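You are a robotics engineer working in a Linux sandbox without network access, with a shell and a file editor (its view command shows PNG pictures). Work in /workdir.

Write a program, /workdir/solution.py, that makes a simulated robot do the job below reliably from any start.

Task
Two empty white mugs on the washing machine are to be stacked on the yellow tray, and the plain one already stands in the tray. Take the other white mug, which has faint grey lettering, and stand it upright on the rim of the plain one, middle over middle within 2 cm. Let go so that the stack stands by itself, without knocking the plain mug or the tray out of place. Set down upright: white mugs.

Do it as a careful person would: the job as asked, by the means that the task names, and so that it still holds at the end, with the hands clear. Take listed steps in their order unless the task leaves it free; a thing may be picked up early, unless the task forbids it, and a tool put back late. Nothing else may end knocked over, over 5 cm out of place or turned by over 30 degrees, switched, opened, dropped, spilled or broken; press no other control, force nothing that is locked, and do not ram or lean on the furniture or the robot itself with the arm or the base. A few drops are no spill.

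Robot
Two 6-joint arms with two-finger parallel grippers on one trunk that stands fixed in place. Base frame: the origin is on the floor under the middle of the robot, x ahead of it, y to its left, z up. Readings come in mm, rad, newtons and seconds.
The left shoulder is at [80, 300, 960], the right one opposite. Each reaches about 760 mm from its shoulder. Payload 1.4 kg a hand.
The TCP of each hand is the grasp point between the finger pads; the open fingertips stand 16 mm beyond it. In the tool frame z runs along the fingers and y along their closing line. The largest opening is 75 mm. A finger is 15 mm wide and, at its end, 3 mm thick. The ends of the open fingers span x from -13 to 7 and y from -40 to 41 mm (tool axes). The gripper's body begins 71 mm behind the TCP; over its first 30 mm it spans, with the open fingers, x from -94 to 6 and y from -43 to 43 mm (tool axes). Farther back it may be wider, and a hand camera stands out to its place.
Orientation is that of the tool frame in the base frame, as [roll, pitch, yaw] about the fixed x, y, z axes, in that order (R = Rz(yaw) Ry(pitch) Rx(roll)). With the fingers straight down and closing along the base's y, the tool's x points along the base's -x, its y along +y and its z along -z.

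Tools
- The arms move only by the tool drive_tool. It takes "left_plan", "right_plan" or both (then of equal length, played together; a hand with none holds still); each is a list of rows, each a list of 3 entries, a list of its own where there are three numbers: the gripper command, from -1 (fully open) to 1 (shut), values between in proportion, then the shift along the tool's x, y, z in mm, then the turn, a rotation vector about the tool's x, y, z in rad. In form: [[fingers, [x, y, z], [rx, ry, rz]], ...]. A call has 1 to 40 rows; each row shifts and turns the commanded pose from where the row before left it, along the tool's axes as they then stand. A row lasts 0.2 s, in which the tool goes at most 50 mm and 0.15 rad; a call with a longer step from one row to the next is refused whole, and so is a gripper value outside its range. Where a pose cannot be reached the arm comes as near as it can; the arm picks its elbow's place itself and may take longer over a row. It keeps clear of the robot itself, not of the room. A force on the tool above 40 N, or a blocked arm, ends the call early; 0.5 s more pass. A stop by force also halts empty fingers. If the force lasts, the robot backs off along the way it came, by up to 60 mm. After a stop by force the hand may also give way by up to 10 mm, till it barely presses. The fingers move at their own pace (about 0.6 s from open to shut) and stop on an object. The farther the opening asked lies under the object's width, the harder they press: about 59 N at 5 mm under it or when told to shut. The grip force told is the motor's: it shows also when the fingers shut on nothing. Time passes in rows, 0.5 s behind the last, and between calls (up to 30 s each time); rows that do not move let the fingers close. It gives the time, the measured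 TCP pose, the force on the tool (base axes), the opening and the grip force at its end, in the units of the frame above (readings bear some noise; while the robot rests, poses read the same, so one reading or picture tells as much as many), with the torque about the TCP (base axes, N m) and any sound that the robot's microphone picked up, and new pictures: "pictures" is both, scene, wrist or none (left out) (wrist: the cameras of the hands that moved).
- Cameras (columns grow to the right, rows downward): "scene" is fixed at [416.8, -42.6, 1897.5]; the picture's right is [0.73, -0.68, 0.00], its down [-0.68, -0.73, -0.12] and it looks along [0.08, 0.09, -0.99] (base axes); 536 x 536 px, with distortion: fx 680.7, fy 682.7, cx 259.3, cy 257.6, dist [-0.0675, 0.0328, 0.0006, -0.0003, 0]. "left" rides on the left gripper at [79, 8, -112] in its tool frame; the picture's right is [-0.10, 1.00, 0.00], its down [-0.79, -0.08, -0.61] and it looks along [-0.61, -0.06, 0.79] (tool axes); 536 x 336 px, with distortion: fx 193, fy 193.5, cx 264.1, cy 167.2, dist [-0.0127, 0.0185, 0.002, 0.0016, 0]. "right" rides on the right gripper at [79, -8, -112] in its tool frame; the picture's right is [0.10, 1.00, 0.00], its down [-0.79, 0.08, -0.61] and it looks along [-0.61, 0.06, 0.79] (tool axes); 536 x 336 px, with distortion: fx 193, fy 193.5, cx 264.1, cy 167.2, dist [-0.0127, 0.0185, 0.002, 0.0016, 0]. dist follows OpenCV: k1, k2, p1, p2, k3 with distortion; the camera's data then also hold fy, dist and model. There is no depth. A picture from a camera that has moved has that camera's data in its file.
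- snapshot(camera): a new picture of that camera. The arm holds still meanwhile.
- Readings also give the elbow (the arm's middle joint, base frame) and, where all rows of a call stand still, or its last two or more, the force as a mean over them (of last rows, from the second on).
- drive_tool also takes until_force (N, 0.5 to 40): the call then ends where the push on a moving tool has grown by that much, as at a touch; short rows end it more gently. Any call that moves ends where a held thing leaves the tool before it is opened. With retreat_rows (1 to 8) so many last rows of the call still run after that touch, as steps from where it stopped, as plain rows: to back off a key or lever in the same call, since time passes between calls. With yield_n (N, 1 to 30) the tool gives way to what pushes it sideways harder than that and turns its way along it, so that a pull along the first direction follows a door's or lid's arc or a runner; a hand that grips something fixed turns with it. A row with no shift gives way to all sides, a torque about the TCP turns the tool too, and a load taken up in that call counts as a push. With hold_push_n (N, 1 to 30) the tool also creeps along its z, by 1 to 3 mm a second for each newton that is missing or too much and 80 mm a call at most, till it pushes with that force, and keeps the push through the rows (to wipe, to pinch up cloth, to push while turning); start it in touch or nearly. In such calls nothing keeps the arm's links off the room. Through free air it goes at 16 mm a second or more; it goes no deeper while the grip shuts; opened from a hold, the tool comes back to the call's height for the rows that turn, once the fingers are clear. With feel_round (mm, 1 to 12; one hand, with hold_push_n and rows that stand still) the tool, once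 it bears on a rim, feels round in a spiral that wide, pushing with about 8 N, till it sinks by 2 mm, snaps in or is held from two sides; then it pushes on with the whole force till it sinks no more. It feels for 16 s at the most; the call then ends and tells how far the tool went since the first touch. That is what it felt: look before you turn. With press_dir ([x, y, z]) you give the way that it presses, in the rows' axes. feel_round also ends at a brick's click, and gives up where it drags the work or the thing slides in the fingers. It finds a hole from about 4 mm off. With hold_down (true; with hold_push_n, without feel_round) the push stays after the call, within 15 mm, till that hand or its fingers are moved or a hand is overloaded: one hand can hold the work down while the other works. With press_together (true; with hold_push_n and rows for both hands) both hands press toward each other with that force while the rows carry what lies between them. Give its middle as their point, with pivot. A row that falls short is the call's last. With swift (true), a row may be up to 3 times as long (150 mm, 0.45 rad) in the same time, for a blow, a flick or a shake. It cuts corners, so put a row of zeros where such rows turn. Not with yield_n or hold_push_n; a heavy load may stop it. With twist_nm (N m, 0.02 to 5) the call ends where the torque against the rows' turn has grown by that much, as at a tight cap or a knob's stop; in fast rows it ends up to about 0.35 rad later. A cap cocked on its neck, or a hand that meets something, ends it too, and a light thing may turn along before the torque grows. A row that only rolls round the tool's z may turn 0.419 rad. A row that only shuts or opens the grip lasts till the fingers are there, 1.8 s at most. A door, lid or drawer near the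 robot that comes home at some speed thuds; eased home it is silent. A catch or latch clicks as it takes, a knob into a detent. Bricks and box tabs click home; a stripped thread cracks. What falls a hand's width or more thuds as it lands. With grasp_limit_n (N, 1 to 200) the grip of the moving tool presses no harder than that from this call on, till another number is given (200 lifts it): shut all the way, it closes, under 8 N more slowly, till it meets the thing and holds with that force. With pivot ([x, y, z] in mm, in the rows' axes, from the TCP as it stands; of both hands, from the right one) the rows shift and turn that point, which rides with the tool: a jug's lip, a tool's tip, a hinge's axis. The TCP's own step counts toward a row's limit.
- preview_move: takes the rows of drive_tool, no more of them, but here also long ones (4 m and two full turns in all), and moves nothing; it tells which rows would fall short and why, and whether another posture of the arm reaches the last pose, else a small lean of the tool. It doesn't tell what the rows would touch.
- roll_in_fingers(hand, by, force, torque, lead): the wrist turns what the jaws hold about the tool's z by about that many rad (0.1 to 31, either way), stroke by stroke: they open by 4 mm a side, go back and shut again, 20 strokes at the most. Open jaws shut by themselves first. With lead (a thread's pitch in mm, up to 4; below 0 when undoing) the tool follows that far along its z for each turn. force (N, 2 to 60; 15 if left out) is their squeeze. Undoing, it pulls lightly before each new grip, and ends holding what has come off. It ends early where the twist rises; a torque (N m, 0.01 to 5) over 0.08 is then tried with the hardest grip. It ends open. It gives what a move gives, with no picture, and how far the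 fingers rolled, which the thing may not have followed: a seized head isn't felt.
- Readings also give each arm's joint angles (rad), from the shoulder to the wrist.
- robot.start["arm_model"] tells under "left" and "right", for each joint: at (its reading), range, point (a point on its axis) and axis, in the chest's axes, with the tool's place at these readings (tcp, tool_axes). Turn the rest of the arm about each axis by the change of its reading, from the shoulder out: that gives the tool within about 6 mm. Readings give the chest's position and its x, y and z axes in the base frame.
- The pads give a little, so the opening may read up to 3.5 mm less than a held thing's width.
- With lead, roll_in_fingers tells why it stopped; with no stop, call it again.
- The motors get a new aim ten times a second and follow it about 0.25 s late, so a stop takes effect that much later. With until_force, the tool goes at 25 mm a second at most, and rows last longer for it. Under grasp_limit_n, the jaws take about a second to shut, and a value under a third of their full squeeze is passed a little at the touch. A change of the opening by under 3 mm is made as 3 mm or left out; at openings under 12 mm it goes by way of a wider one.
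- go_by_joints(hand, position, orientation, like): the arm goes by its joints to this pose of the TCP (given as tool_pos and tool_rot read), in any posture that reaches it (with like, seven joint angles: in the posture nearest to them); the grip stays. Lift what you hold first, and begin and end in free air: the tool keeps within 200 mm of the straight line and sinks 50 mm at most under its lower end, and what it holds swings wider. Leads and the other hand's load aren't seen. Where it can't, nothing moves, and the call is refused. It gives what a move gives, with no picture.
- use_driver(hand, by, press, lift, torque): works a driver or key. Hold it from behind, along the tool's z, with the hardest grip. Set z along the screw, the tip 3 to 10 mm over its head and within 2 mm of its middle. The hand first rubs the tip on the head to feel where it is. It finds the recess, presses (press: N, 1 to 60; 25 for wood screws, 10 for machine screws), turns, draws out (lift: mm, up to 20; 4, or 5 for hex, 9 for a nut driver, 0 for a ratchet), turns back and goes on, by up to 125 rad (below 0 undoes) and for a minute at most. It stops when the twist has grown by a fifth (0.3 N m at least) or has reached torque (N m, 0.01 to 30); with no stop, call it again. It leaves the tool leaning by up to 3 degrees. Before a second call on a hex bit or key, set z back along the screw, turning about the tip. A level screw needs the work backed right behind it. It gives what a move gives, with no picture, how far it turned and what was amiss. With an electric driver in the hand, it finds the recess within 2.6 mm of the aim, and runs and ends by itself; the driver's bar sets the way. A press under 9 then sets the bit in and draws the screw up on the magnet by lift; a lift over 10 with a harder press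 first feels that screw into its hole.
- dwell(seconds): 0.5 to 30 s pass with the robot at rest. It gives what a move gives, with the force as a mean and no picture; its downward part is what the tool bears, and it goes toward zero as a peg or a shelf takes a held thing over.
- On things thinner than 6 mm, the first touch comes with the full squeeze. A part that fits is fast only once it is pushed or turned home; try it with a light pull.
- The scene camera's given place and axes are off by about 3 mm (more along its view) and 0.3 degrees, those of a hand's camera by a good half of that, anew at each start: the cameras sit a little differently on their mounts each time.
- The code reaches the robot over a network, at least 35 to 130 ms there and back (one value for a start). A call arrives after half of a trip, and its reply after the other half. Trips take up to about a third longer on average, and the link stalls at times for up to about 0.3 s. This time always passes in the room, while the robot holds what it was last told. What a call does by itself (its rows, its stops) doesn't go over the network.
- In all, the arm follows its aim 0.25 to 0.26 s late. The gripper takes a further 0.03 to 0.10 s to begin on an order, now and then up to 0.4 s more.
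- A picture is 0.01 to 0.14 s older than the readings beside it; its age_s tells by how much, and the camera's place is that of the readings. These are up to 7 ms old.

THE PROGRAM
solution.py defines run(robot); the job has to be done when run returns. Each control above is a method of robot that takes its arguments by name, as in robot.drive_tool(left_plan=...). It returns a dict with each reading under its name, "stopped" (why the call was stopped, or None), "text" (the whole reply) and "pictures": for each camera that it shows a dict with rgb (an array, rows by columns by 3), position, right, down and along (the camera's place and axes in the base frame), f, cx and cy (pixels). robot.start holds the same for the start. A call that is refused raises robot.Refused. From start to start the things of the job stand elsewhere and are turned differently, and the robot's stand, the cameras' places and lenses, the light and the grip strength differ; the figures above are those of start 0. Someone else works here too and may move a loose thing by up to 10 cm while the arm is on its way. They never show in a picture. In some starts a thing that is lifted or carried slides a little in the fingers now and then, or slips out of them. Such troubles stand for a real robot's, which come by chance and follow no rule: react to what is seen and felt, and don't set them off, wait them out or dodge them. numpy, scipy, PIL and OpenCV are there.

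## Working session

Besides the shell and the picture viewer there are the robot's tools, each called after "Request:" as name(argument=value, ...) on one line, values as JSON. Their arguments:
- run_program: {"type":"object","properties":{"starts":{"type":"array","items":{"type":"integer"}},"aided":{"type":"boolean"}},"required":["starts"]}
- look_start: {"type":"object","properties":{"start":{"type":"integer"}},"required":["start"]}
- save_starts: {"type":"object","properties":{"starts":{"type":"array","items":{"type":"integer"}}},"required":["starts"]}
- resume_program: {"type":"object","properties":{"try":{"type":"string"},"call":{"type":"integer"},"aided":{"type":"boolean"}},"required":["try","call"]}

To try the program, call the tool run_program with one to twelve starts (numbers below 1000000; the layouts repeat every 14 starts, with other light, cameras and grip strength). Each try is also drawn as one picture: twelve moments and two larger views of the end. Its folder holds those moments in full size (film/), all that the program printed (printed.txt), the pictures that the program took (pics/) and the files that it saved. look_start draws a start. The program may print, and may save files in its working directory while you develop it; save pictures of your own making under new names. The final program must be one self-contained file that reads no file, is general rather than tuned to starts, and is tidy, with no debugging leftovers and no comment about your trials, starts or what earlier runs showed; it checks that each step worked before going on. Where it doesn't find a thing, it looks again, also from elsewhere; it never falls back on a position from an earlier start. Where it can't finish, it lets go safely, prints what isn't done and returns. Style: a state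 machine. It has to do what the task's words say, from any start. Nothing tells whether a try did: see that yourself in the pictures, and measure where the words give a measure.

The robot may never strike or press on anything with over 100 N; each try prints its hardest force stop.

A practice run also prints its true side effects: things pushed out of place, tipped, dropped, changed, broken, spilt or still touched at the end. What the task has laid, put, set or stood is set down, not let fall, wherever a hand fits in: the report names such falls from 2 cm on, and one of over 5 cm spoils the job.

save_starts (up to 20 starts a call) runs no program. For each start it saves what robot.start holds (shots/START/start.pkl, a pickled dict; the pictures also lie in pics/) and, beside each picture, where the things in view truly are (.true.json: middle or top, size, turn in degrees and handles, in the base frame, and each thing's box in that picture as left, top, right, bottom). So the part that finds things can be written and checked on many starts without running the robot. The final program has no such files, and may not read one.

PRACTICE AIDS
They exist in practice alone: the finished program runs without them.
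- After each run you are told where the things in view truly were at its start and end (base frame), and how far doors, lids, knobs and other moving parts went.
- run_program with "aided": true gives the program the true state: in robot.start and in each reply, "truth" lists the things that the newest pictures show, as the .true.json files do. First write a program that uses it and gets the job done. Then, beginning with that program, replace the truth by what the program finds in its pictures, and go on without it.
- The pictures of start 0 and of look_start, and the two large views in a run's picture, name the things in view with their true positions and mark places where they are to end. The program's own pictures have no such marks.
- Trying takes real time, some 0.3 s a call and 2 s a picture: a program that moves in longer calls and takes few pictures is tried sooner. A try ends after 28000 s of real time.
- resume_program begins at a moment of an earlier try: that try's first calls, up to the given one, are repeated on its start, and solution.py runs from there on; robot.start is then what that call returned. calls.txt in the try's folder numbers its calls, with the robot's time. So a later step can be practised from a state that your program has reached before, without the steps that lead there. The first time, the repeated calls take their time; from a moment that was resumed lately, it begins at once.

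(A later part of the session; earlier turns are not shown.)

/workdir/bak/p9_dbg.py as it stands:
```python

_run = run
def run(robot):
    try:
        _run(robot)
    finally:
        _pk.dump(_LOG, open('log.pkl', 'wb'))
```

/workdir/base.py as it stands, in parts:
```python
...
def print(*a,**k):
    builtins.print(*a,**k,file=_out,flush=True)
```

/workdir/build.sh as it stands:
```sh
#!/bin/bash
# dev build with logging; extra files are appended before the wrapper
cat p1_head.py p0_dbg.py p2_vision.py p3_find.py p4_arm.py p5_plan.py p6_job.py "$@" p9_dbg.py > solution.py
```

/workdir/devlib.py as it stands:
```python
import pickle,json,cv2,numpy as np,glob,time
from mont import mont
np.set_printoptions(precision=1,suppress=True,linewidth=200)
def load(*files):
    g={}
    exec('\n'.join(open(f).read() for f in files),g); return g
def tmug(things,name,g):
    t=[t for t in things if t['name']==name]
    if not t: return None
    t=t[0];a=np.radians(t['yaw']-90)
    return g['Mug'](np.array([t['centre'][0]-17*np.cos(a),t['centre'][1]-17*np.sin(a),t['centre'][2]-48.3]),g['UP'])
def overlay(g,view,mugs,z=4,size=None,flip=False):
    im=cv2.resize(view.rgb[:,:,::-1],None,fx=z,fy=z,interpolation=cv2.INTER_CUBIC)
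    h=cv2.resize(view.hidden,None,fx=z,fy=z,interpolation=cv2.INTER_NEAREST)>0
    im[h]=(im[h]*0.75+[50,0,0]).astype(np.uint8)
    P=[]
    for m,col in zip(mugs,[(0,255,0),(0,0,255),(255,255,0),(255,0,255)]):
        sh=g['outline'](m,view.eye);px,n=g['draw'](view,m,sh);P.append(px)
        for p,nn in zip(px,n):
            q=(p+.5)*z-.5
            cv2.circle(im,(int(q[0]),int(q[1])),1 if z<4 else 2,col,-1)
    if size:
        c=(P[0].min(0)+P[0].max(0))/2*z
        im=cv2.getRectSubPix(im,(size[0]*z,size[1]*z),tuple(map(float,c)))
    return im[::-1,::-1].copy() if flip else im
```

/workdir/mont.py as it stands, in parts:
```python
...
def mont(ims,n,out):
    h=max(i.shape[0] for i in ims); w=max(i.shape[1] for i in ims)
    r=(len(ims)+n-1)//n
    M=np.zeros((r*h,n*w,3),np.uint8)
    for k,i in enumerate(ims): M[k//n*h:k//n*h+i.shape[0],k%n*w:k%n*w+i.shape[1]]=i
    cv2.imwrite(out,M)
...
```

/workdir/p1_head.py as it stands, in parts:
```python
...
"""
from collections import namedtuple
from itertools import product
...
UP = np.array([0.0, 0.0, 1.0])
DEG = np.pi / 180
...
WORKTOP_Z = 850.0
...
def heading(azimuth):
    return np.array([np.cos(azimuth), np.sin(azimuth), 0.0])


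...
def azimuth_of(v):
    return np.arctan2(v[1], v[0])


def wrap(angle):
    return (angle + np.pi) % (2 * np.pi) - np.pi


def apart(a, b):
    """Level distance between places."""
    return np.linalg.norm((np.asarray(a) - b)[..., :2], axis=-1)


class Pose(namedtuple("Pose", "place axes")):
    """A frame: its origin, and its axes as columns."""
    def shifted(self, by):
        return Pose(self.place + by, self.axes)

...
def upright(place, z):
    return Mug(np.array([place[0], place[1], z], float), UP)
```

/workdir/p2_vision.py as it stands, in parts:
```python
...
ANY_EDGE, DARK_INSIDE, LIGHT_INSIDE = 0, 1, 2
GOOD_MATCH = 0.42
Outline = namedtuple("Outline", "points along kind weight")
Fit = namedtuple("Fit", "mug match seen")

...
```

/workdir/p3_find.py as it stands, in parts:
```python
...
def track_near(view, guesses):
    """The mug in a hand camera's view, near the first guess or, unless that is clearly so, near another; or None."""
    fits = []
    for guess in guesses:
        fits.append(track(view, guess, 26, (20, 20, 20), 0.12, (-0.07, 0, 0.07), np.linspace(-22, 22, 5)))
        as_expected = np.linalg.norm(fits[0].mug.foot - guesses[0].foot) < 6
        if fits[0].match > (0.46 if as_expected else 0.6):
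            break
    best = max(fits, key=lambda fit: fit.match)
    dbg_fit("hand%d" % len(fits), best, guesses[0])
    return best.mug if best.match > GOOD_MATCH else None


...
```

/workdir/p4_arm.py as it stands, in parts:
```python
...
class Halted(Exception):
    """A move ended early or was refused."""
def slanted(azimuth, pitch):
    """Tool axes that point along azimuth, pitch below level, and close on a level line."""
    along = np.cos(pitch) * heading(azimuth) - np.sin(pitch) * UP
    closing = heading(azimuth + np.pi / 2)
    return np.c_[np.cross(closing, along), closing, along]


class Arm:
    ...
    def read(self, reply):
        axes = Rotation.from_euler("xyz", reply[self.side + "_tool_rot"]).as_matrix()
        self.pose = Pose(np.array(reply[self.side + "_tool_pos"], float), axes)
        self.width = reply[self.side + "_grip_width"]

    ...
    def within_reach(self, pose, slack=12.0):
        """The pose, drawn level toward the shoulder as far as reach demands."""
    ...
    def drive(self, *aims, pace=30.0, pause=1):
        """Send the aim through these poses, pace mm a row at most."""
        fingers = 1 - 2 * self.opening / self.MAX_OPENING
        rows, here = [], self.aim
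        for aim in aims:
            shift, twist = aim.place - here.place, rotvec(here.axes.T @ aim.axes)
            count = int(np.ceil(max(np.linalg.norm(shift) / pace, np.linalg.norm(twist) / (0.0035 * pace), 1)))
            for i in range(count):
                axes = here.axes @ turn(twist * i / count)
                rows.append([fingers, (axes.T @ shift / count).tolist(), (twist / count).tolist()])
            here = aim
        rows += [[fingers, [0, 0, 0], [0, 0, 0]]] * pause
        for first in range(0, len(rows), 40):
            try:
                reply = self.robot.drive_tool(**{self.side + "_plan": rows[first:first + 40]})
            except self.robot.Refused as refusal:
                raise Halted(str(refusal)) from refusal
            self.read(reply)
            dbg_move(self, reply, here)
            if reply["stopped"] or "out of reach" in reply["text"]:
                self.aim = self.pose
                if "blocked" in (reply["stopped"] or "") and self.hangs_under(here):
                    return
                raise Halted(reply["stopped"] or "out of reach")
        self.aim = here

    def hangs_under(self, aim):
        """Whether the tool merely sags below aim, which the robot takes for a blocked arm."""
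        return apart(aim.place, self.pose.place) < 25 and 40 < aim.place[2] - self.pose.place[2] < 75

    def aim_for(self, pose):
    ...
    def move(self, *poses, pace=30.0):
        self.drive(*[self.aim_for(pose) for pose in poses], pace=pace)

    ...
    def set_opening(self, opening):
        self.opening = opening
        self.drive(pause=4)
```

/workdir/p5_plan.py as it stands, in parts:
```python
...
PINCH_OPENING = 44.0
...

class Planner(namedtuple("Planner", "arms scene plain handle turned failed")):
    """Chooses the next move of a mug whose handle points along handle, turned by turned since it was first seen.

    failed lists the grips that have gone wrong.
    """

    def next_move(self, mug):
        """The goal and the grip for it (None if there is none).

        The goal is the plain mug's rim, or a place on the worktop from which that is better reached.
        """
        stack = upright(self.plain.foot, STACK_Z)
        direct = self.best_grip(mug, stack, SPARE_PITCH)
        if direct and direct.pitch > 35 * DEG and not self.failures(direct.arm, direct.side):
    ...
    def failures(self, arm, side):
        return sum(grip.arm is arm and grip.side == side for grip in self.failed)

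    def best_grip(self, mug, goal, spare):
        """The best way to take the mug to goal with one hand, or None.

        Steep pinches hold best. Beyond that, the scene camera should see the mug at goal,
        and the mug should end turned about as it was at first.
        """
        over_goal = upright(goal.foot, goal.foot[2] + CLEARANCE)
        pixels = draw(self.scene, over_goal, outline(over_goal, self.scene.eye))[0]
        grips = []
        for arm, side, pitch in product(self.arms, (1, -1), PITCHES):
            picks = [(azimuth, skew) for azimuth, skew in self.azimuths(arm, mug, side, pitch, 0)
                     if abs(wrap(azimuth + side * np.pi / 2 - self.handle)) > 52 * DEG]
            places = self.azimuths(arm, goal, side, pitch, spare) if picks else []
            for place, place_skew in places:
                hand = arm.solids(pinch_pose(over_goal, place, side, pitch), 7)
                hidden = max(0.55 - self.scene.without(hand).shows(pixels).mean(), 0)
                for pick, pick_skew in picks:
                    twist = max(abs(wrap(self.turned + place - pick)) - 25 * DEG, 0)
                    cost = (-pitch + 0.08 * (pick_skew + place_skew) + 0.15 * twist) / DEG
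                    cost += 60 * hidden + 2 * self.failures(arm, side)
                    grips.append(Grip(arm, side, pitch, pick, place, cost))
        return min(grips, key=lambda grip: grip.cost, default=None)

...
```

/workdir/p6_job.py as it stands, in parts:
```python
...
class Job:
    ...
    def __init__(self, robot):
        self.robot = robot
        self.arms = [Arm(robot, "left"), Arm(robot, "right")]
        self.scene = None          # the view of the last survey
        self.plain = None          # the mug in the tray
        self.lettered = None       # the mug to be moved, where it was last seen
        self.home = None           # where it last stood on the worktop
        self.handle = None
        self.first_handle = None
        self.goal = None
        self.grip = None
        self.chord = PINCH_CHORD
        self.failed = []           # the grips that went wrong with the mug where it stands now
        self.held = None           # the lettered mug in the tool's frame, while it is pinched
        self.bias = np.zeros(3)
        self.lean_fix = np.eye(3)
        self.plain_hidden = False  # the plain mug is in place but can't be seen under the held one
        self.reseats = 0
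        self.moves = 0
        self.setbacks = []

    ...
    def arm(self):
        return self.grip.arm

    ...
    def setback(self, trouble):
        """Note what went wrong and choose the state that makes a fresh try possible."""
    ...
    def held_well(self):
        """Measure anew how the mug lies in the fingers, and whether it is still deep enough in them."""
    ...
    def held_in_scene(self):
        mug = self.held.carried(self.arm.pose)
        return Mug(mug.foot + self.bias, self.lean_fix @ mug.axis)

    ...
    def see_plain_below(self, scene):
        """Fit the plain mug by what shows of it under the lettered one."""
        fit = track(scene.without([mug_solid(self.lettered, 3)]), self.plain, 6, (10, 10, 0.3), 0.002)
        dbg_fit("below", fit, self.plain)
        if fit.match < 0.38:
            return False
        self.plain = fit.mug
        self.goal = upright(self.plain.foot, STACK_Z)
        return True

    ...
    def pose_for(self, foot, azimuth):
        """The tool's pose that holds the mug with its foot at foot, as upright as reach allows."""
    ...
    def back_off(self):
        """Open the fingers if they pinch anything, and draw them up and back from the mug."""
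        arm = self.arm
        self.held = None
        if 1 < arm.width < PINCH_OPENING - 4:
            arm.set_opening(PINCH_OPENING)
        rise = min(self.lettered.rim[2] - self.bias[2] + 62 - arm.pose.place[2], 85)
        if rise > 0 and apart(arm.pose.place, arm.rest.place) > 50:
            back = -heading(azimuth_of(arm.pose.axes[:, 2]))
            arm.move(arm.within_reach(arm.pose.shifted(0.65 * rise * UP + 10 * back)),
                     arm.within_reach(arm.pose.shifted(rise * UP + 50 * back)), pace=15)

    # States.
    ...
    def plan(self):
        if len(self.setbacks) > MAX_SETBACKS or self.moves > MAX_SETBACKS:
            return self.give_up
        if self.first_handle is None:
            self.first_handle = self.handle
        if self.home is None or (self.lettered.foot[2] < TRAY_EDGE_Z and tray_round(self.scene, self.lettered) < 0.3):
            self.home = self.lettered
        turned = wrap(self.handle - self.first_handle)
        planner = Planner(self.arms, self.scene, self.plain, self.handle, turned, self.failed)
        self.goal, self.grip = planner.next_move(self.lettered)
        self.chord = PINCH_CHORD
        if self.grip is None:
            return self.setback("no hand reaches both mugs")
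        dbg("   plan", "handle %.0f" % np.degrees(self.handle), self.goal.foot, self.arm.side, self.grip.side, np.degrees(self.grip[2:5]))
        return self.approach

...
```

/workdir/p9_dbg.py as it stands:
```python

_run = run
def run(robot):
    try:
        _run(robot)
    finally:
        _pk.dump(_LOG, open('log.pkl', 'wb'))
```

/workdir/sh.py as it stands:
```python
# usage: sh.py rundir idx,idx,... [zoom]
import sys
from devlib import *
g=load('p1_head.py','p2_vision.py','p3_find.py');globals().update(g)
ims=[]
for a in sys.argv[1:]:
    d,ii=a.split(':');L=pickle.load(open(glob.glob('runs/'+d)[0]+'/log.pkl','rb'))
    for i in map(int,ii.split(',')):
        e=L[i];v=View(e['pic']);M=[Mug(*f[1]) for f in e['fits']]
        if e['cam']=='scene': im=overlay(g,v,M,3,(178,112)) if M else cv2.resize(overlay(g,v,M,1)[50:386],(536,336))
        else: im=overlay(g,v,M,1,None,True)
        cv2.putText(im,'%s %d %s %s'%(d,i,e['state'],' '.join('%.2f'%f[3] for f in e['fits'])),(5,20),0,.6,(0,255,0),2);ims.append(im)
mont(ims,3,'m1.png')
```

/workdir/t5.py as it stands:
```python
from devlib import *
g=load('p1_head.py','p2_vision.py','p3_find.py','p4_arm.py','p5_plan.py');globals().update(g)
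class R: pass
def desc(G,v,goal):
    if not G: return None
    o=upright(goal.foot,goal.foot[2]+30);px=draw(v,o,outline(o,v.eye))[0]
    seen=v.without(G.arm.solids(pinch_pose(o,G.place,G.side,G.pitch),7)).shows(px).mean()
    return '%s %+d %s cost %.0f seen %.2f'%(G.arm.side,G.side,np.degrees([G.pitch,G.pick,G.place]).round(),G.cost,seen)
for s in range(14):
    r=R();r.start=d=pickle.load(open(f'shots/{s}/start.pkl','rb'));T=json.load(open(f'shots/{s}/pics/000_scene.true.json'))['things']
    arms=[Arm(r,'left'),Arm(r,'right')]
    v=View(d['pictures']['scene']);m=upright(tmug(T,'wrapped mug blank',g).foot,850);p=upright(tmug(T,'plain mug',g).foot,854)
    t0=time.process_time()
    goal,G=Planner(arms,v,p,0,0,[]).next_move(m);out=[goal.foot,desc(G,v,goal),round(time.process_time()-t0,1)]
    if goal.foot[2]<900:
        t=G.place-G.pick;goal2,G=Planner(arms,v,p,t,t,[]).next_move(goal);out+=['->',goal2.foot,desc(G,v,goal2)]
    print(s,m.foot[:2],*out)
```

```bash
cd /workdir && grep -n -B8 -A8 "out of reach, a" runs/012_start19/out.txt | cut -c1-420 | sed 's/plain \[500 130 854\] yaw 0 tilt 0//' | head -40; python3 sh.py 012_start19:8,9,19,30,31,40
```

```text
313-   lost 1.2 gap 2.8
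314-   mv l 182.2 [ 506.9   81.7 1033.8] lag [ 5.   4.2 18.2] [ 1.4 -3.3  0.3] F [ 2.7 -0.1 -1.6] w 4.2 slack 27  
315-   lost 3.7 gap 2.3
316-   mv l 183.2 [ 508.1   82.3 1032.8] lag [ 4.7  3.7 16.2] [ 1.3 -2.8  0.3] F [ 3.8 -0.7  0.2] w 4.2 slack 27  
317-   lost 5.7 gap 1.3
318-   mv l 184.2 [ 507.6   82.8 1033.2] lag [ 5.   2.9 12.8] [ 1.2 -2.6  0.2] F [-4.6 -0.2 -5.2] w 4.2 slack 27  
319-   lost 9.1 gap 1.7
320-STATE release
321:   mv l 186.0 [ 505.9   82.4 1030.7] lag [ 6.4  4.  15.3] [ 1.3 -3.2  0.4] F [0.2 0.5 0.3] w 44.2 slack 27  ["left hand out of reach, approached as far as the arm can: row 1 (row 1: the arm can't take that pose from this posture; short by 0.0 mm and 0.052 rad)"]
322-SETBACK the arm halted (out of reach)
323-STATE withdraw
324:   mv l 188.1 [ 469.7   89.  1107.1] lag [-28.3 -14.8   8.6] [ 0.2 -0.3  0.2] F [4.7 0.3 1.2] w 44.2 slack 13  ['left hand out of reach, approached as far as the arm can: row 8 (row 8: joint 4 at its end (1 is at the shoulder); short by 13.0 mm and 0.0 rad)']
325-SETBACK the arm halted (out of reach)
326-STATE withdraw
327-   mv l 189.9 [ 405.6   91.8 1134.6] lag [ 3.5  1.8 -0.7] [-0.1 -0.   0.3] F [-1.6  1.  -3.8] w 44.2 slack 12  
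328-   mv l 192.4 [ 308.4  334.5 1009.9] lag [ 4.4 -2.9 -5.7] [-0.1  0.4 -0.4] F [ 2.2 -1.2  1.9] w 44.2 slack 156  
329-STATE survey
330-   pic 45 scene  wrapp [500 114 951] yaw 57 tilt 0 
331-   survey None None
332-STATE inspect
```

View /workdir/m1.png

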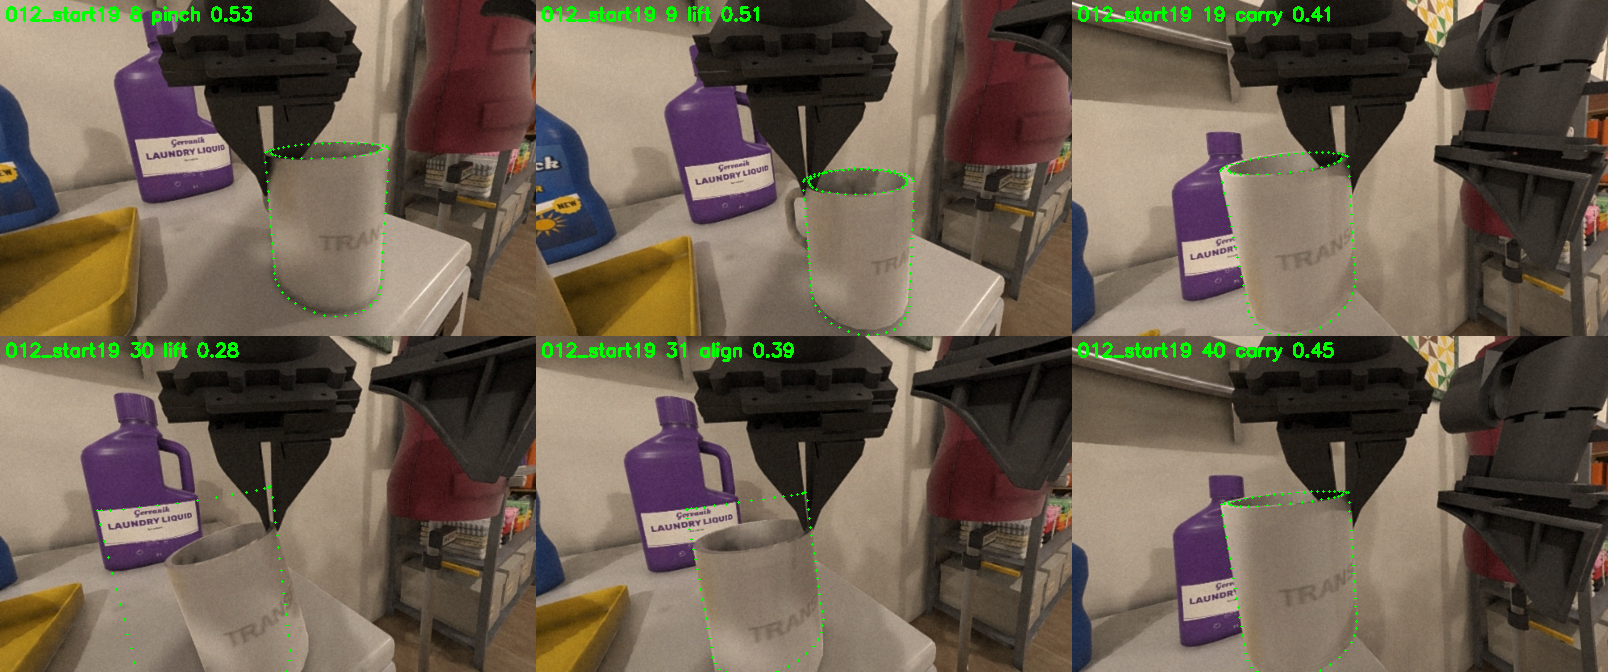

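```bash
cd /workdir && grep -nE "^(2[0-9]|3[0-9]) " runs/012_start19/calls.txt | awk '{printf "%s %s %s; ",$1,$2,$4}'; echo; grep -nE "^(2[5-9]|3[0-9]|4[0-9]|5[0-9]) " runs/012_start17/calls.txt | awk '{printf "%s %s %s; ",$1,$2,$4}'
cat > ex_head.py <<'E'
import numpy as np
from scipy.spatial.transform import Rotation as Ro
np.set_printoptions(precision=1,suppress=True)
class T:
    def __init__(s,robot): s.r=robot;s.last=robot.start;s.g=1.0
    def go(s,shift=(0,0,0),pitch=0,n=1,pause=1,pre=None,**k):
        R=Ro.from_euler('xyz',s.last['left_tool_rot']).as_matrix()
        o=np.array(s.last['left_tool_pos'])-[60,300,0];o[2]=0;o/=np.linalg.norm(o);side=np.cross(o,[0,0,1])
        rows=[]
        for sh,pi,m in (pre or [])+[(shift,pitch,n)]:
            for i in range(m):
                tw=R.T@side*np.radians(pi)/m
                rows.append([s.g,(R.T@(sh[0]*o+sh[1]*side+[0,0,sh[2]])/m).tolist(),tw.tolist()]);R=R@Ro.from_rotvec(tw).as_matrix()
        rows+=[[s.g,[0,0,0],[0,0,0]]]*pause
        s.last=r=s.r.drive_tool(left_plan=rows,**k);return r
    def show(s,tag):
        r=s.last;p=s.r.snapshot(camera='scene');m=[t for t in p['truth'] if t['name'].startswith('wrapped')]
        print(tag,r['t'],'z',r['left_tool_pos'][2],'w',r['left_grip_width'],'F',r['left_grip_force'],m and ('%.0f'%(m[0]['centre'][2]-898),m[0]['yaw'],m[0]['tilt']),(r['stopped'] or '')[:60])
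E
cat ex_head.py > solution.py; cat >> solution.py <<'E'
def run(robot):
    t=T(robot)
    t.go(pause=4);t.show('pinch')
    t.go((11,0,21),4,2);t.show('load')
    for i in range(9):
        t.go((-1,0,10));t.show('up')
        if t.last['left_grip_width']<3: break
E
```

```text
20:20 32.5 snapshot; 21:21 34.7 drive_tool; 22:22 34.7 snapshot; 23:23 37.3 drive_tool; 24:24 37.4 snapshot; 25:25 40.0 drive_tool; 26:26 40.0 snapshot; 27:27 40.6 snapshot; 28:28 41.6 drive_tool; 29:29 42.5 drive_tool; 30:30 43.5 drive_tool; 31:31 44.5 drive_tool; 32:32 45.4 drive_tool; 33:33 46.4 drive_tool; 34:34 47.3 drive_tool; 35:35 48.3 drive_tool; 36:36 49.2 drive_tool; 37:37 50.2 drive_tool; 38:38 51.1 drive_tool; 39:39 52.1 drive_tool; 
25:25 38.6 snapshot; 26:26 40.8 drive_tool; 27:27 40.8 snapshot; 28:28 43.7 drive_tool; 29:29 45.5 drive_tool; 30:30 48.4 drive_tool; 31:31 48.5 snapshot; 32:32 52.9 drive_tool; 33:33 52.9 snapshot; 34:34 56.4 drive_tool; 35:35 56.5 snapshot; 36:36 58.6 drive_tool; 37:37 59.8 drive_tool; 38:38 60.7 drive_tool; 39:39 61.7 drive_tool; 40:40 62.8 drive_tool; 41:41 62.9 snapshot; 42:42 64.5 drive_tool; 43:43 65.9 drive_tool; 44:44 67.0 drive_tool; 45:45 67.1 snapshot; 46:46 69.0 drive_tool; 47:47 69.0 snapshot; 48:48 71.5 drive_tool; 49:49 71.6 snapshot; 50:50 74.1 drive_tool; 51:51 77.5 drive_tool; 52:52 77.5 snapshot; 53:53 81.7 drive_tool; 54:54 81.8 snapshot; 55:55 84.8 drive_tool; 56:56 89.6 drive_tool; 57:57 89.7 snapshot; 58:58 95.4 drive_tool; 59:59 95.5 snapshot; 
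```

Request:
resume_program(try="012_start19", call=20, aided=true)

```text
start 19: the program ran to its end; ended at 41 s after 14 calls; force stops 0; side effects: mug blank is still touched; picture: runs/013_start19/film.png
truly, at the start (base frame, mm): wrapped mug blank middle [480.0, -152.0, 898.0], turned 90.0 degrees; plain mug middle [517.0, 130.0, 902.0], turned 90.0 degrees; washing machine soap drawer middle [417.0, 236.0, 770.0], slid to 0.0 (shut 0.0, open 200.0); washing machine start button middle [334.0, -205.0, 760.0], slid to -0.0 (shut 0.0, open 2.0); finished work tray middle [500.0, 130.0, 865.0], turned -180.0 degrees; washing machine power button middle [334.0, -100.0, 760.0], slid to -0.0 (shut 0.0, open 2.0); washing machine program dial middle [326.0, 55.0, 776.0], turned to -0.0 degrees (shut 0.0, open 315.0); lint roller middle [470.0, 600.0, 876.0], turned 100.0 degrees; fabric softener middle [710.0, 170.0, 981.0], turned -100.0 degrees; laundry detergent middle [690.0, -70.0, 991.0], turned -90.0 degrees; lid middle [710.0, 170.0, 1098.0], turned -100.0 degrees; lid middle [690.0, -70.0, 1116.0], turned -90.0 degrees
truly, at the end (base frame, mm): wrapped mug blank middle [416.0, -105.0, 914.0], turned 113.0 degrees; plain mug middle [517.0, 130.0, 902.0], turned 90.0 degrees; washing machine power button middle [334.0, -100.0, 760.0], slid to -0.0 (shut 0.0, open 2.0); washing machine program dial middle [326.0, 55.0, 776.0], turned to -0.0 degrees (shut 0.0, open 315.0); finished work tray middle [500.0, 130.0, 865.0], turned -180.0 degrees; washing machine start button middle [334.0, -205.0, 760.0], slid to -0.0 (shut 0.0, open 2.0); laundry detergent middle [690.0, -70.0, 991.0], turned -90.0 degrees; lid middle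 [690.0, -70.0, 1116.0], turned -90.0 degrees; washing machine soap drawer middle [417.0, 236.0, 770.0], slid to 0.0 (shut 0.0, open 200.0); fabric softener middle [710.0, 170.0, 981.0], turned -100.0 degrees; lid middle [710.0, 170.0, 1098.0], turned -100.0 degrees
truly, parts that move: washing machine soap drawer slides from 0 (shut) to 200 (open) mm: 0 at the start, 0 to 0 on the way, 0 at the end; washing machine start button slides from 0 (shut) to 2 (open) mm: -0 at the start, -0 to -0 on the way, -0 at the end; washing machine power button slides from 0 (shut) to 2 (open) mm: -0 at the start, -0 to -0 on the way, -0 at the end; washing machine program dial turns from 0 (shut) to 315 (open) degrees: -0 at the start, -0 to -0 on the way, -0 at the end
pinch 34.3 z 925.0 w 6.8 F 58.1 ('1', 98.0, 1) 
load 35.5 z 925.8 w 6.8 F 57.2 ('1', 99.0, 1) 
up 36.5 z 926.3 w 6.8 F 57.2 ('1', 99.0, 1) 
up 37.5 z 933.1 w 6.8 F 57.9 ('7', 99.0, 1) 
up 38.5 z 941.7 w 6.8 F 58.1 ('16', 99.0, 2) 
up 39.5 z 951.3 w 6.8 F 58.0 ('25', 99.0, 2) 
up 40.6 z 966.6 w 2.5 F 58.3 ('16', 113.0, 4)
```

```bash
cd /workdir && cat ex_head.py > solution.py; cat >> solution.py <<'E'
def run(robot):
    t=T(robot)
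    t.show('held')
    for i in range(14):
        t.go((-1,0,9));t.show('up')
        if t.last['left_grip_width']<3: break
E
```

```text
(no output)
```

Request:
resume_program(try="012_start17", call=49, aided=true)

```text
start 17: the program ran to its end; ended at 81 s after 19 calls; force stops 0; side effects: mug blank tipped; mug blank was dropped, not set down; picture: runs/014_start17/film.png
truly, at the start (base frame, mm): wrapped mug blank middle [591.0, -67.0, 898.0], turned 90.0 degrees; plain mug middle [567.0, 130.0, 902.0], turned 90.0 degrees; washing machine soap drawer middle [467.0, 236.0, 770.0], slid to 0.0 (shut 0.0, open 200.0); washing machine start button middle [384.0, -205.0, 760.0], slid to -0.0 (shut 0.0, open 2.0); tumble dryer start button middle [364.0, 435.0, 760.0], slid to -0.0 (shut 0.0, open 2.0); finished work tray middle [550.0, 130.0, 865.0], turned -180.0 degrees; washing machine power button middle [384.0, -100.0, 760.0], slid to -0.0 (shut 0.0, open 2.0); washing machine program dial middle [376.0, 55.0, 776.0], turned to -0.0 degrees (shut 0.0, open 315.0); tumble dryer power button middle [364.0, 540.0, 760.0], slid to -0.0 (shut 0.0, open 2.0); lint roller middle [520.0, 600.0, 876.0], turned 100.0 degrees; fabric softener middle [760.0, 170.0, 981.0], turned -100.0 degrees; laundry detergent middle [740.0, -70.0, 991.0], turned -90.0 degrees; lid middle [760.0, 170.0, 1098.0], turned -100.0 degrees
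truly, at the end (base frame, mm): wrapped mug blank middle [528.0, -107.0, 896.0], turned -120.0 degrees; plain mug middle [567.0, 132.0, 902.0], turned 90.0 degrees; lid middle [740.0, -70.0, 1116.0], turned -90.0 degrees; finished work tray middle [550.0, 134.0, 865.0], turned 179.0 degrees; laundry detergent middle [740.0, -70.0, 991.0], turned -90.0 degrees; washing machine start button middle [384.0, -205.0, 760.0], slid to -0.0 (shut 0.0, open 2.0); lid middle [760.0, 170.0, 1098.0], turned -100.0 degrees; washing machine program dial middle [376.0, 55.0, 776.0], turned to -0.0 degrees (shut 0.0, open 315.0); fabric softener middle [760.0, 170.0, 981.0], turned -100.0 degrees; washing machine power button middle [384.0, -100.0, 760.0], slid to -0.0 (shut 0.0, open 2.0); washing machine soap drawer middle [467.0, 236.0, 770.0], slid to 0.0 (shut 0.0, open 200.0)
truly, parts that move: washing machine soap drawer slides from 0 (shut) to 200 (open) mm: 0 at the start, 0 to 0 on the way, 0 at the end; washing machine start button slides from 0 (shut) to 2 (open) mm: -0 at the start, -0 to -0 on the way, -0 at the end; tumble dryer start button slides from 0 (shut) to 2 (open) mm: -0 at the start, -0 to -0 on the way, -0 at the end; washing machine power button slides from 0 (shut) to 2 (open) mm: -0 at the start, -0 to -0 on the way, -0 at the end; washing machine program dial turns from 0 (shut) to 315 (open) degrees: -0 at the start, -0 to -0 on the way, -0 at the end; tumble dryer power button slides from 0 (shut) to 2 (open) mm: -0 at the start, -0 to -0 on the way, -0 at the end
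held 71.6 z 982.8 w 6.8 F 53.6 ('36', 93.0, 3) 
up 72.6 z 993.0 w 6.8 F 54.0 ('46', 93.0, 3) 
up 73.6 z 1001.3 w 6.8 F 53.8 ('55', 93.0, 3) 
up 74.6 z 1010.0 w 6.8 F 53.6 ('63', 93.0, 3) 
up 75.7 z 1018.5 w 6.8 F 53.8 ('72', 93.0, 3) 
up 76.7 z 1029.1 w 6.8 F 53.8 ('83', 93.0, 2) 
up 77.7 z 1038.3 w 6.8 F 54.4 ('92', 93.0, 2) 
up 78.7 z 1051.9 w 6.8 F 53.7 ('106', 93.0, 2) 
up 79.7 z 1061.1 w 6.8 F 54.0 ('115', 93.0, 2) 
up 80.8 z 1086.2 w 0.0 F 39.2 ('-3', -119.0, 91) stopped in row 2 (left hand): the held thing left the tool;
```

```bash
cd /workdir && cat ex_head.py > solution.py; cat >> solution.py <<'E'
def run(robot):
    t=T(robot)
    t.go(pause=4,grasp_limit_n=22);t.show('held')
    t.go((-5,0,54),n=5);t.show('up')
    for i in range(16):
        t.go((-1,0,5));t.show('up')
        if t.last['left_grip_width']<3: break
E
```

```text
(no output)
```

Request:
resume_program(try="012_start17", call=49, aided=true)

```text
start 17: the program ran to its end; ended at 80 s after 14 calls; force stops 0; side effects: mug blank tipped; mug blank was dropped, not set down; picture: runs/015_start17/film.png
truly, at the start (base frame, mm): wrapped mug blank middle [591.0, -67.0, 898.0], turned 90.0 degrees; plain mug middle [567.0, 130.0, 902.0], turned 90.0 degrees; washing machine soap drawer middle [467.0, 236.0, 770.0], slid to 0.0 (shut 0.0, open 200.0); washing machine start button middle [384.0, -205.0, 760.0], slid to -0.0 (shut 0.0, open 2.0); tumble dryer start button middle [364.0, 435.0, 760.0], slid to -0.0 (shut 0.0, open 2.0); finished work tray middle [550.0, 130.0, 865.0], turned -180.0 degrees; washing machine power button middle [384.0, -100.0, 760.0], slid to -0.0 (shut 0.0, open 2.0); washing machine program dial middle [376.0, 55.0, 776.0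], turned to -0.0 degrees (shut 0.0, open 315.0); tumble dryer power button middle [364.0, 540.0, 760.0], slid to -0.0 (shut 0.0, open 2.0); lint roller middle [520.0, 600.0, 876.0], turned 100.0 degrees; fabric softener middle [760.0, 170.0, 981.0], turned -100.0 degrees; laundry detergent middle [740.0, -70.0, 991.0], turned -90.0 degrees; lid middle [760.0, 170.0, 1098.0], turned -100.0 degrees
truly, at the end (base frame, mm): wrapped mug blank middle [570.0, -41.0, 881.0], turned 92.0 degrees; plain mug middle [568.0, 133.0, 902.0], turned 90.0 degrees; lid middle [740.0, -70.0, 1116.0], turned -90.0 degrees; finished work tray middle [551.0, 135.0, 865.0], turned 179.0 degrees; laundry detergent middle [740.0, -70.0, 991.0], turned -90.0 degrees; washing machine start button middle [384.0, -205.0, 760.0], slid to -0.0 (shut 0.0, open 2.0); washing machine program dial middle [376.0, 55.0, 776.0], turned to -0.0 degrees (shut 0.0, open 315.0); lid middle [760.0, 170.0, 1098.0], turned -100.0 degrees; fabric softener middle [760.0, 170.0, 981.0], turned -100.0 degrees; washing machine power button middle [384.0, -100.0, 760.0], slid to -0.0 (shut 0.0, open 2.0); washing machine soap drawer middle [467.0, 236.0, 770.0], slid to 0.0 (shut 0.0, open 200.0)
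truly, parts that move: washing machine soap drawer slides from 0 (shut) to 200 (open) mm: 0 at the start, 0 to 0 on the way, 0 at the end; washing machine start button slides from 0 (shut) to 2 (open) mm: -0 at the start, -0 to -0 on the way, -0 at the end; tumble dryer start button slides from 0 (shut) to 2 (open) mm: -0 at the start, -0 to -0 on the way, -0 at the end; washing machine power button slides from 0 (shut) to 2 (open) mm: -0 at the start, -0 to -0 on the way, -0 at the end; washing machine program dial turns from 0 (shut) to 315 (open) degrees: -0 at the start, -0 to -0 on the way, -0 at the end; tumble dryer power button slides from 0 (shut) to 2 (open) mm: -0 at the start, -0 to -0 on the way, -0 at the end
held 73.2 z 985.4 w 7.0 F 23.0 ('39', 93.0, 2) 
up 75.0 z 1041.5 w 7.0 F 23.6 ('95', 93.0, 2) 
up 76.0 z 1045.3 w 7.0 F 22.4 ('99', 93.0, 2) 
up 77.0 z 1051.6 w 7.0 F 22.7 ('106', 93.0, 2) 
up 78.0 z 1058.4 w 7.0 F 22.8 ('112', 93.0, 2) 
up 79.1 z 1062.8 w 7.6 F 1.7 ('110', 93.0, 9) 
up 80.3 z 1079.9 w 0.0 F 0.0 ('-17', 92.0, 90) stopped in row 1 (left hand): the held thing left the tool;
```

```bash
cd /workdir && python3 - <<'E'
def sub(f,a,b):
    s=open(f).read(); assert s.count(a)==1,(f,a,s.count(a)); open(f,'w').write(s.replace(a,b))
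sub('p1_head.py','from collections import namedtuple','import re\nfrom collections import namedtuple')
sub('p4_arm.py','''            if reply["stopped"] or "out of reach" in reply["text"]:
                self.aim = self.pose
                if "blocked" in (reply["stopped"] or "") and self.hangs_under(here):
                    return
                raise Halted(reply["stopped"] or "out of reach")
        self.aim = here
''','''            short = [float(length) for length in re.findall(r"short by ([\\d.]+) mm", reply["text"])]
            if reply["stopped"] or short:
                self.aim = self.pose
                harmless = self.hangs_under(here, reply["stopped"]) if reply["stopped"] else max(short) < 8
                if harmless and first + 40 >= len(rows):
                    return
                raise Halted(reply["stopped"] or "out of reach")
        self.aim = here
''')
sub('p4_arm.py','''    def hangs_under(self, aim):
        """Whether the tool merely sags below aim, which the robot takes for a blocked arm."""
        return apart(aim.place, self.pose.place) < 25 and 40 < aim.place[2] - self.pose.place[2] < 75
''','''    def hangs_under(self, aim, stop):
        """Whether the tool merely sags below aim, which the robot has taken for a blocked arm."""
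        return "blocked" in stop and apart(aim.place, self.pose.place) < 25 and 40 < (aim.place - self.pose.place)[2] < 75
''')
sub('p3_find.py','''    return best.mug if best.match > GOOD_MATCH else None
''','''    as_expected = max(np.linalg.norm(best.mug.foot - guesses[0].foot), np.linalg.norm(best.mug.rim - guesses[0].rim)) < 10
    return best.mug if best.match > (FAIR_MATCH if as_expected else GOOD_MATCH) else None
''')
sub('p2_vision.py','GOOD_MATCH = 0.42\n','GOOD_MATCH = 0.42\nFAIR_MATCH = 0.36  # enough where a mug is just where it was expected\n')
f='p5_plan.py'
sub(f,'''"arms scene plain handle turned failed")):
    """Chooses the next move of a mug whose handle points along handle, turned by turned since it was first seen.

    failed lists the grips that have gone wrong.
    """
''','''"arms scene plain handle failed")):
    """Chooses the next move of a mug whose handle points along handle; failed lists the grips that went wrong."""
''')
sub(f,'''        Steep pinches hold best. Beyond that, the scene camera should see the mug at goal,
        and the mug should end turned about as it was at first.
''','''        Steep pinches hold best. Beyond that, the scene camera should see the mug at goal.
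''')
sub(f,'''                    twist = max(abs(wrap(self.turned + place - pick)) - 25 * DEG, 0)
                    cost = (-pitch + 0.08 * (pick_skew + place_skew) + 0.15 * twist) / DEG
                    cost += 60 * hidden + 2 * self.failures(arm, side)
''','''                    cost = (0.08 * (pick_skew + place_skew) - pitch) / DEG + 60 * hidden + 2 * self.failures(arm, side)
''')
f='p6_job.py'
sub(f,'        self.first_handle = None\n','')
sub(f,'''        if self.first_handle is None:
            self.first_handle = self.handle
''','')
sub(f,'''        turned = wrap(self.handle - self.first_handle)
''','')
sub(f,'self.handle, turned, self.failed','self.handle, self.failed')
sub(f,'fit.match < 0.38','fit.match < FAIR_MATCH')
sub(f,'''            back = -heading(azimuth_of(arm.pose.axes[:, 2]))
            arm.move(arm.within_reach(arm.pose.shifted(0.65 * rise * UP + 10 * back)),
                     arm.within_reach(arm.pose.shifted(rise * UP + 50 * back)), pace=15)
''','''            azimuth, pitch = azimuth_of(arm.pose.axes[:, 2]), np.arcsin(-arm.pose.axes[2, 2])
            out = arm.pose.shifted(0.65 * rise * UP - 10 * heading(azimuth))
            clear = Pose(arm.pose.place + rise * UP - 50 * heading(azimuth), slanted(azimuth, min(pitch, 42 * DEG)))
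            arm.move(arm.within_reach(out), arm.within_reach(clear), pace=15)
''')
E
sed -i 's/Planner(arms,v,p,0,0,\[\])/Planner(arms,v,p,0,[])/; s/Planner(arms,v,p,t,t,\[\])/Planner(arms,v,p,t,[])/' t5.py
cat > x2.py <<'E'

_Job = Job
class Job(_Job):
    fired = False
    def carry(self):
        if not self.fired:
            self.fired = True
            self.arm.move(self.pose_for(upright(self.held_in_scene().foot, WORKTOP_Z + 68).foot, self.grip.pick), pace=10)
            self.held_well()
            self.arm.set_opening(PINCH_OPENING)
            return self.setback('forced drop')
        return super().carry()
E
./build.sh x2.py; python3 - <<'E'
import pickle
from devlib import *
ims=[]
for d,ii in (('012_start18',(1,2)),('012_start17',(17,20,21))):
    L=pickle.load(open('runs/%s/log.pkl'%d,'rb'))
    for i in ii:
        print(d,i,L[i]['state'],L[i]['cam'])
        if L[i]['cam']!='scene': ims.append(np.ascontiguousarray(L[i]['pic']['rgb'][::-1,::-1,::-1]))
mont(ims,3,'m1.png')
E
grep around runs/012_start18/out.txt runs/012_start17/out.txt | grep -v STATE
```

```text
012_start18 1 look_around left
012_start18 2 look_around right
012_start17 17 look_around left
012_start17 20 look_around left
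012_start17 21 look_around right
runs/012_start18/out.txt:TEST around
runs/012_start18/out.txt:   around [496.7 121.1 859.5] None
runs/012_start18/out.txt:   around None None
runs/012_start17/out.txt:   around [547.6 162.  867.9] [ 420.9 -237.8  857.9]
runs/012_start17/out.txt:   around [549.7 160.9 866.9] None
runs/012_start17/out.txt:   around None [795.  -60.6 809.6]
runs/012_start17/out.txt:   around [564.4 145.9 858.2] [615.   87.7 830.2]
runs/012_start17/out.txt:   around [559.9 153.1 864.2] None
runs/012_start17/out.txt:   around None [794.4 -61.8 810.2]
runs/012_start17/out.txt:   around [559.  152.3 863.7] None
runs/012_start17/out.txt:   around None [792.5 -61.8 811.1]
runs/012_start17/out.txt:   around [550.2 160.3 864.3] [ 421.4 -243.9  856. ]
runs/012_start17/out.txt:   around [549.1 160.6 867.6] [600.7 103.2 836.7]
```

Request:
run_program(starts=[23], aided=true)

```text
start 23: the program ran to its end; ended at 177 s after 99 calls; force stops 0; side effects: mug blank tipped; mug blank was dropped, not set down; picture: runs/016_start23/film.png
truly, at the start (base frame, mm): wrapped mug blank middle [542.0, -67.0, 898.0], turned 90.0 degrees; plain mug middle [517.0, 130.0, 902.0], turned 90.0 degrees; washing machine soap drawer middle [417.0, 236.0, 770.0], slid to 0.0 (shut 0.0, open 200.0); washing machine start button middle [334.0, -205.0, 760.0], slid to -0.0 (shut 0.0, open 2.0); tumble dryer start button middle [314.0, 435.0, 760.0], slid to -0.0 (shut 0.0, open 2.0); finished work tray middle [500.0, 130.0, 865.0], turned -180.0 degrees; washing machine power button middle [334.0, -100.0, 760.0], slid to -0.0 (shut 0.0, open 2.0); washing machine program dial middle [326.0, 55.0, 776.0], turned to -0.0 degrees (shut 0.0, open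 315.0); lint roller middle [470.0, 600.0, 876.0], turned 100.0 degrees; fabric softener middle [710.0, 170.0, 981.0], turned -100.0 degrees; laundry detergent middle [690.0, -70.0, 991.0], turned -90.0 degrees; lid middle [710.0, 170.0, 1098.0], turned -100.0 degrees; lid middle [690.0, -70.0, 1116.0], turned -90.0 degrees
truly, at the end (base frame, mm): wrapped mug blank middle [576.0, -92.0, 881.0], turned 74.0 degrees; plain mug middle [517.0, 130.0, 902.0], turned 90.0 degrees; washing machine start button middle [334.0, -205.0, 760.0], slid to -0.0 (shut 0.0, open 2.0); washing machine soap drawer middle [417.0, 236.0, 770.0], slid to 0.0 (shut 0.0, open 200.0); finished work tray middle [500.0, 130.0, 865.0], turned -180.0 degrees; washing machine power button middle [334.0, -100.0, 760.0], slid to -0.0 (shut 0.0, open 2.0); washing machine program dial middle [326.0, 55.0, 776.0], turned to -0.0 degrees (shut 0.0, open 315.0); lint roller middle [470.0, 600.0, 876.0], turned 100.0 degrees; fabric softener middle [710.0, 170.0, 981.0], turned -100.0 degrees; lid middle [710.0, 170.0, 1098.0], turned -100.0 degrees
truly, parts that move: washing machine soap drawer slides from 0 (shut) to 200 (open) mm: 0 at the start, 0 to 0 on the way, 0 at the end; washing machine start button slides from 0 (shut) to 2 (open) mm: -0 at the start, -0 to -0 on the way, -0 at the end; tumble dryer start button slides from 0 (shut) to 2 (open) mm: -0 at the start, -0 to -0 on the way, -0 at the end; washing machine power button slides from 0 (shut) to 2 (open) mm: -0 at the start, -0 to -0 on the way, -0 at the end; washing machine program dial turns from 0 (shut) to 315 (open) degrees: -0 at the start, -0 to -0 on the way, -0 at the end; tumble dryer program dial turns from 0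 (shut) to 315 (open) degrees: -0 at the start, -0 to -0 on the way, -0 at the end
Setback: forced drop
Setback: the two mugs were not both found standing
Setback: no hand reaches both mugs
Setback: no hand reaches both mugs
Setback: the two mugs were not both found standing
Setback: the two mugs were not both found standing
Setback: the two mugs were not both found standing
Setback: no hand reaches both mugs
Setback: the two mugs were not both found standing
Setback: the two mugs were not both found standing
Setback: the two mugs were not both found standing
Not done: the lettered mug does not stand on the middle of the plain one. Last setback: the two mugs were not both found standing.
```

View /workdir/m1.png

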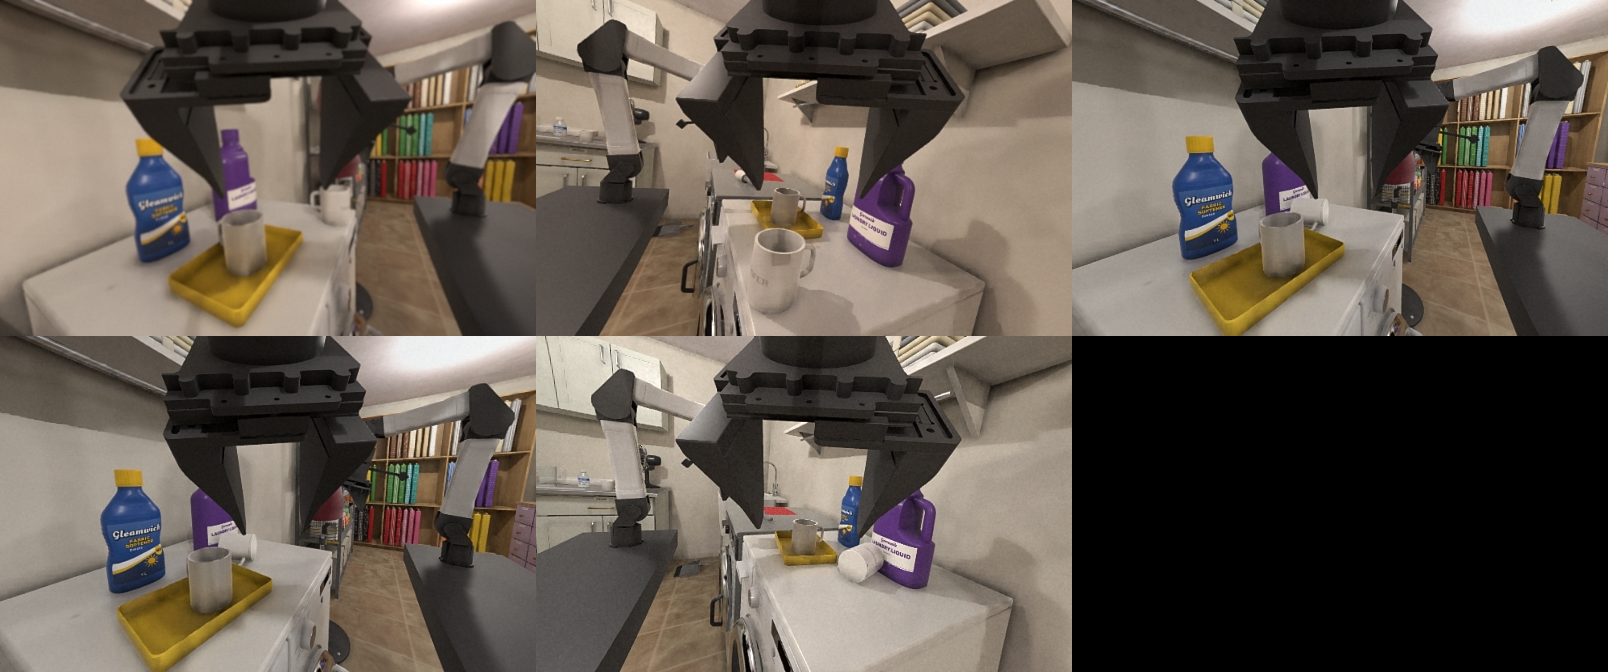

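```bash
cd /workdir && sed -i 's/WORKTOP_Z + 68/WORKTOP_Z + 28/' x2.py && ./build.sh x2.py
```

```text
(no output)
```

Request:
run_program(starts=[23], aided=true)

```text
start 23: the program ran to its end; ended at 79 s after 63 calls; force stops 0; side effects: none; picture: runs/017_start23/film.png
truly, at the start (base frame, mm): wrapped mug blank middle [542.0, -67.0, 898.0], turned 90.0 degrees; plain mug middle [517.0, 130.0, 902.0], turned 90.0 degrees; washing machine soap drawer middle [417.0, 236.0, 770.0], slid to 0.0 (shut 0.0, open 200.0); washing machine start button middle [334.0, -205.0, 760.0], slid to -0.0 (shut 0.0, open 2.0); tumble dryer start button middle [314.0, 435.0, 760.0], slid to -0.0 (shut 0.0, open 2.0); finished work tray middle [500.0, 130.0, 865.0], turned -180.0 degrees; washing machine power button middle [334.0, -100.0, 760.0], slid to -0.0 (shut 0.0, open 2.0); washing machine program dial middle [326.0, 55.0, 776.0], turned to -0.0 degrees (shut 0.0, open 315.0); lint roller middle [470.0, 600.0, 876.0], turned 100.0 degrees; fabric softener middle [710.0, 170.0, 981.0], turned -100.0 degrees; laundry detergent middle [690.0, -70.0, 991.0], turned -90.0 degrees; lid middle [710.0, 170.0, 1098.0], turned -100.0 degrees; lid middle [690.0, -70.0, 1116.0], turned -90.0 degrees
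truly, at the end (base frame, mm): wrapped mug blank middle [512.0, 143.0, 999.0], turned 130.0 degrees; plain mug middle [517.0, 130.0, 902.0], turned 90.0 degrees; washing machine start button middle [334.0, -205.0, 760.0], slid to -0.0 (shut 0.0, open 2.0); washing machine soap drawer middle [417.0, 236.0, 770.0], slid to 0.0 (shut 0.0, open 200.0); finished work tray middle [500.0, 130.0, 865.0], turned -180.0 degrees; washing machine power button middle [334.0, -100.0, 760.0], slid to -0.0 (shut 0.0, open 2.0); washing machine program dial middle [326.0, 55.0, 776.0], turned to -0.0 degrees (shut 0.0, open 315.0); lint roller middle [470.0, 600.0, 876.0], turned 100.0 degrees; fabric softener middle [710.0, 170.0, 981.0], turned -100.0 degrees; lid middle [710.0, 170.0, 1098.0], turned -100.0 degrees
truly, parts that move: washing machine soap drawer slides from 0 (shut) to 200 (open) mm: 0 at the start, 0 to 0 on the way, 0 at the end; washing machine start button slides from 0 (shut) to 2 (open) mm: -0 at the start, -0 to -0 on the way, -0 at the end; tumble dryer start button slides from 0 (shut) to 2 (open) mm: -0 at the start, -0 to -0 on the way, -0 at the end; washing machine power button slides from 0 (shut) to 2 (open) mm: -0 at the start, -0 to -0 on the way, -0 at the end; washing machine program dial turns from 0 (shut) to 315 (open) degrees: -0 at the start, -0 to -0 on the way, -0 at the end
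Setback: forced drop
Done: the mug stands on the plain one, 2 mm from its middle.
```

```bash
cd /workdir && grep -m1 -B6 "SETBACK forced" runs/017_start23/out.txt | grep pic; ./build.sh
```

```text
   pic 7 left  wrapp [525 -59 863] yaw 8 tilt 1 plain [500 130 854] yaw 0 tilt 0
```

```bash
cd /workdir && grep -m1 -B6 "SETBACK forced" runs/016_start23/out.txt | grep pic; python3 - <<'E'
s=open('x2.py').read()
a=s.index('            self.arm.move(');b=s.index('            self.held_well()')
open('x2.py','w').write(s[:a]+s[b:])
E
./build.sh x2.py
```

```text
   pic 7 left  wrapp [523 -56 899] yaw 12 tilt 1 plain [500 130 854] yaw 0 tilt 0
```

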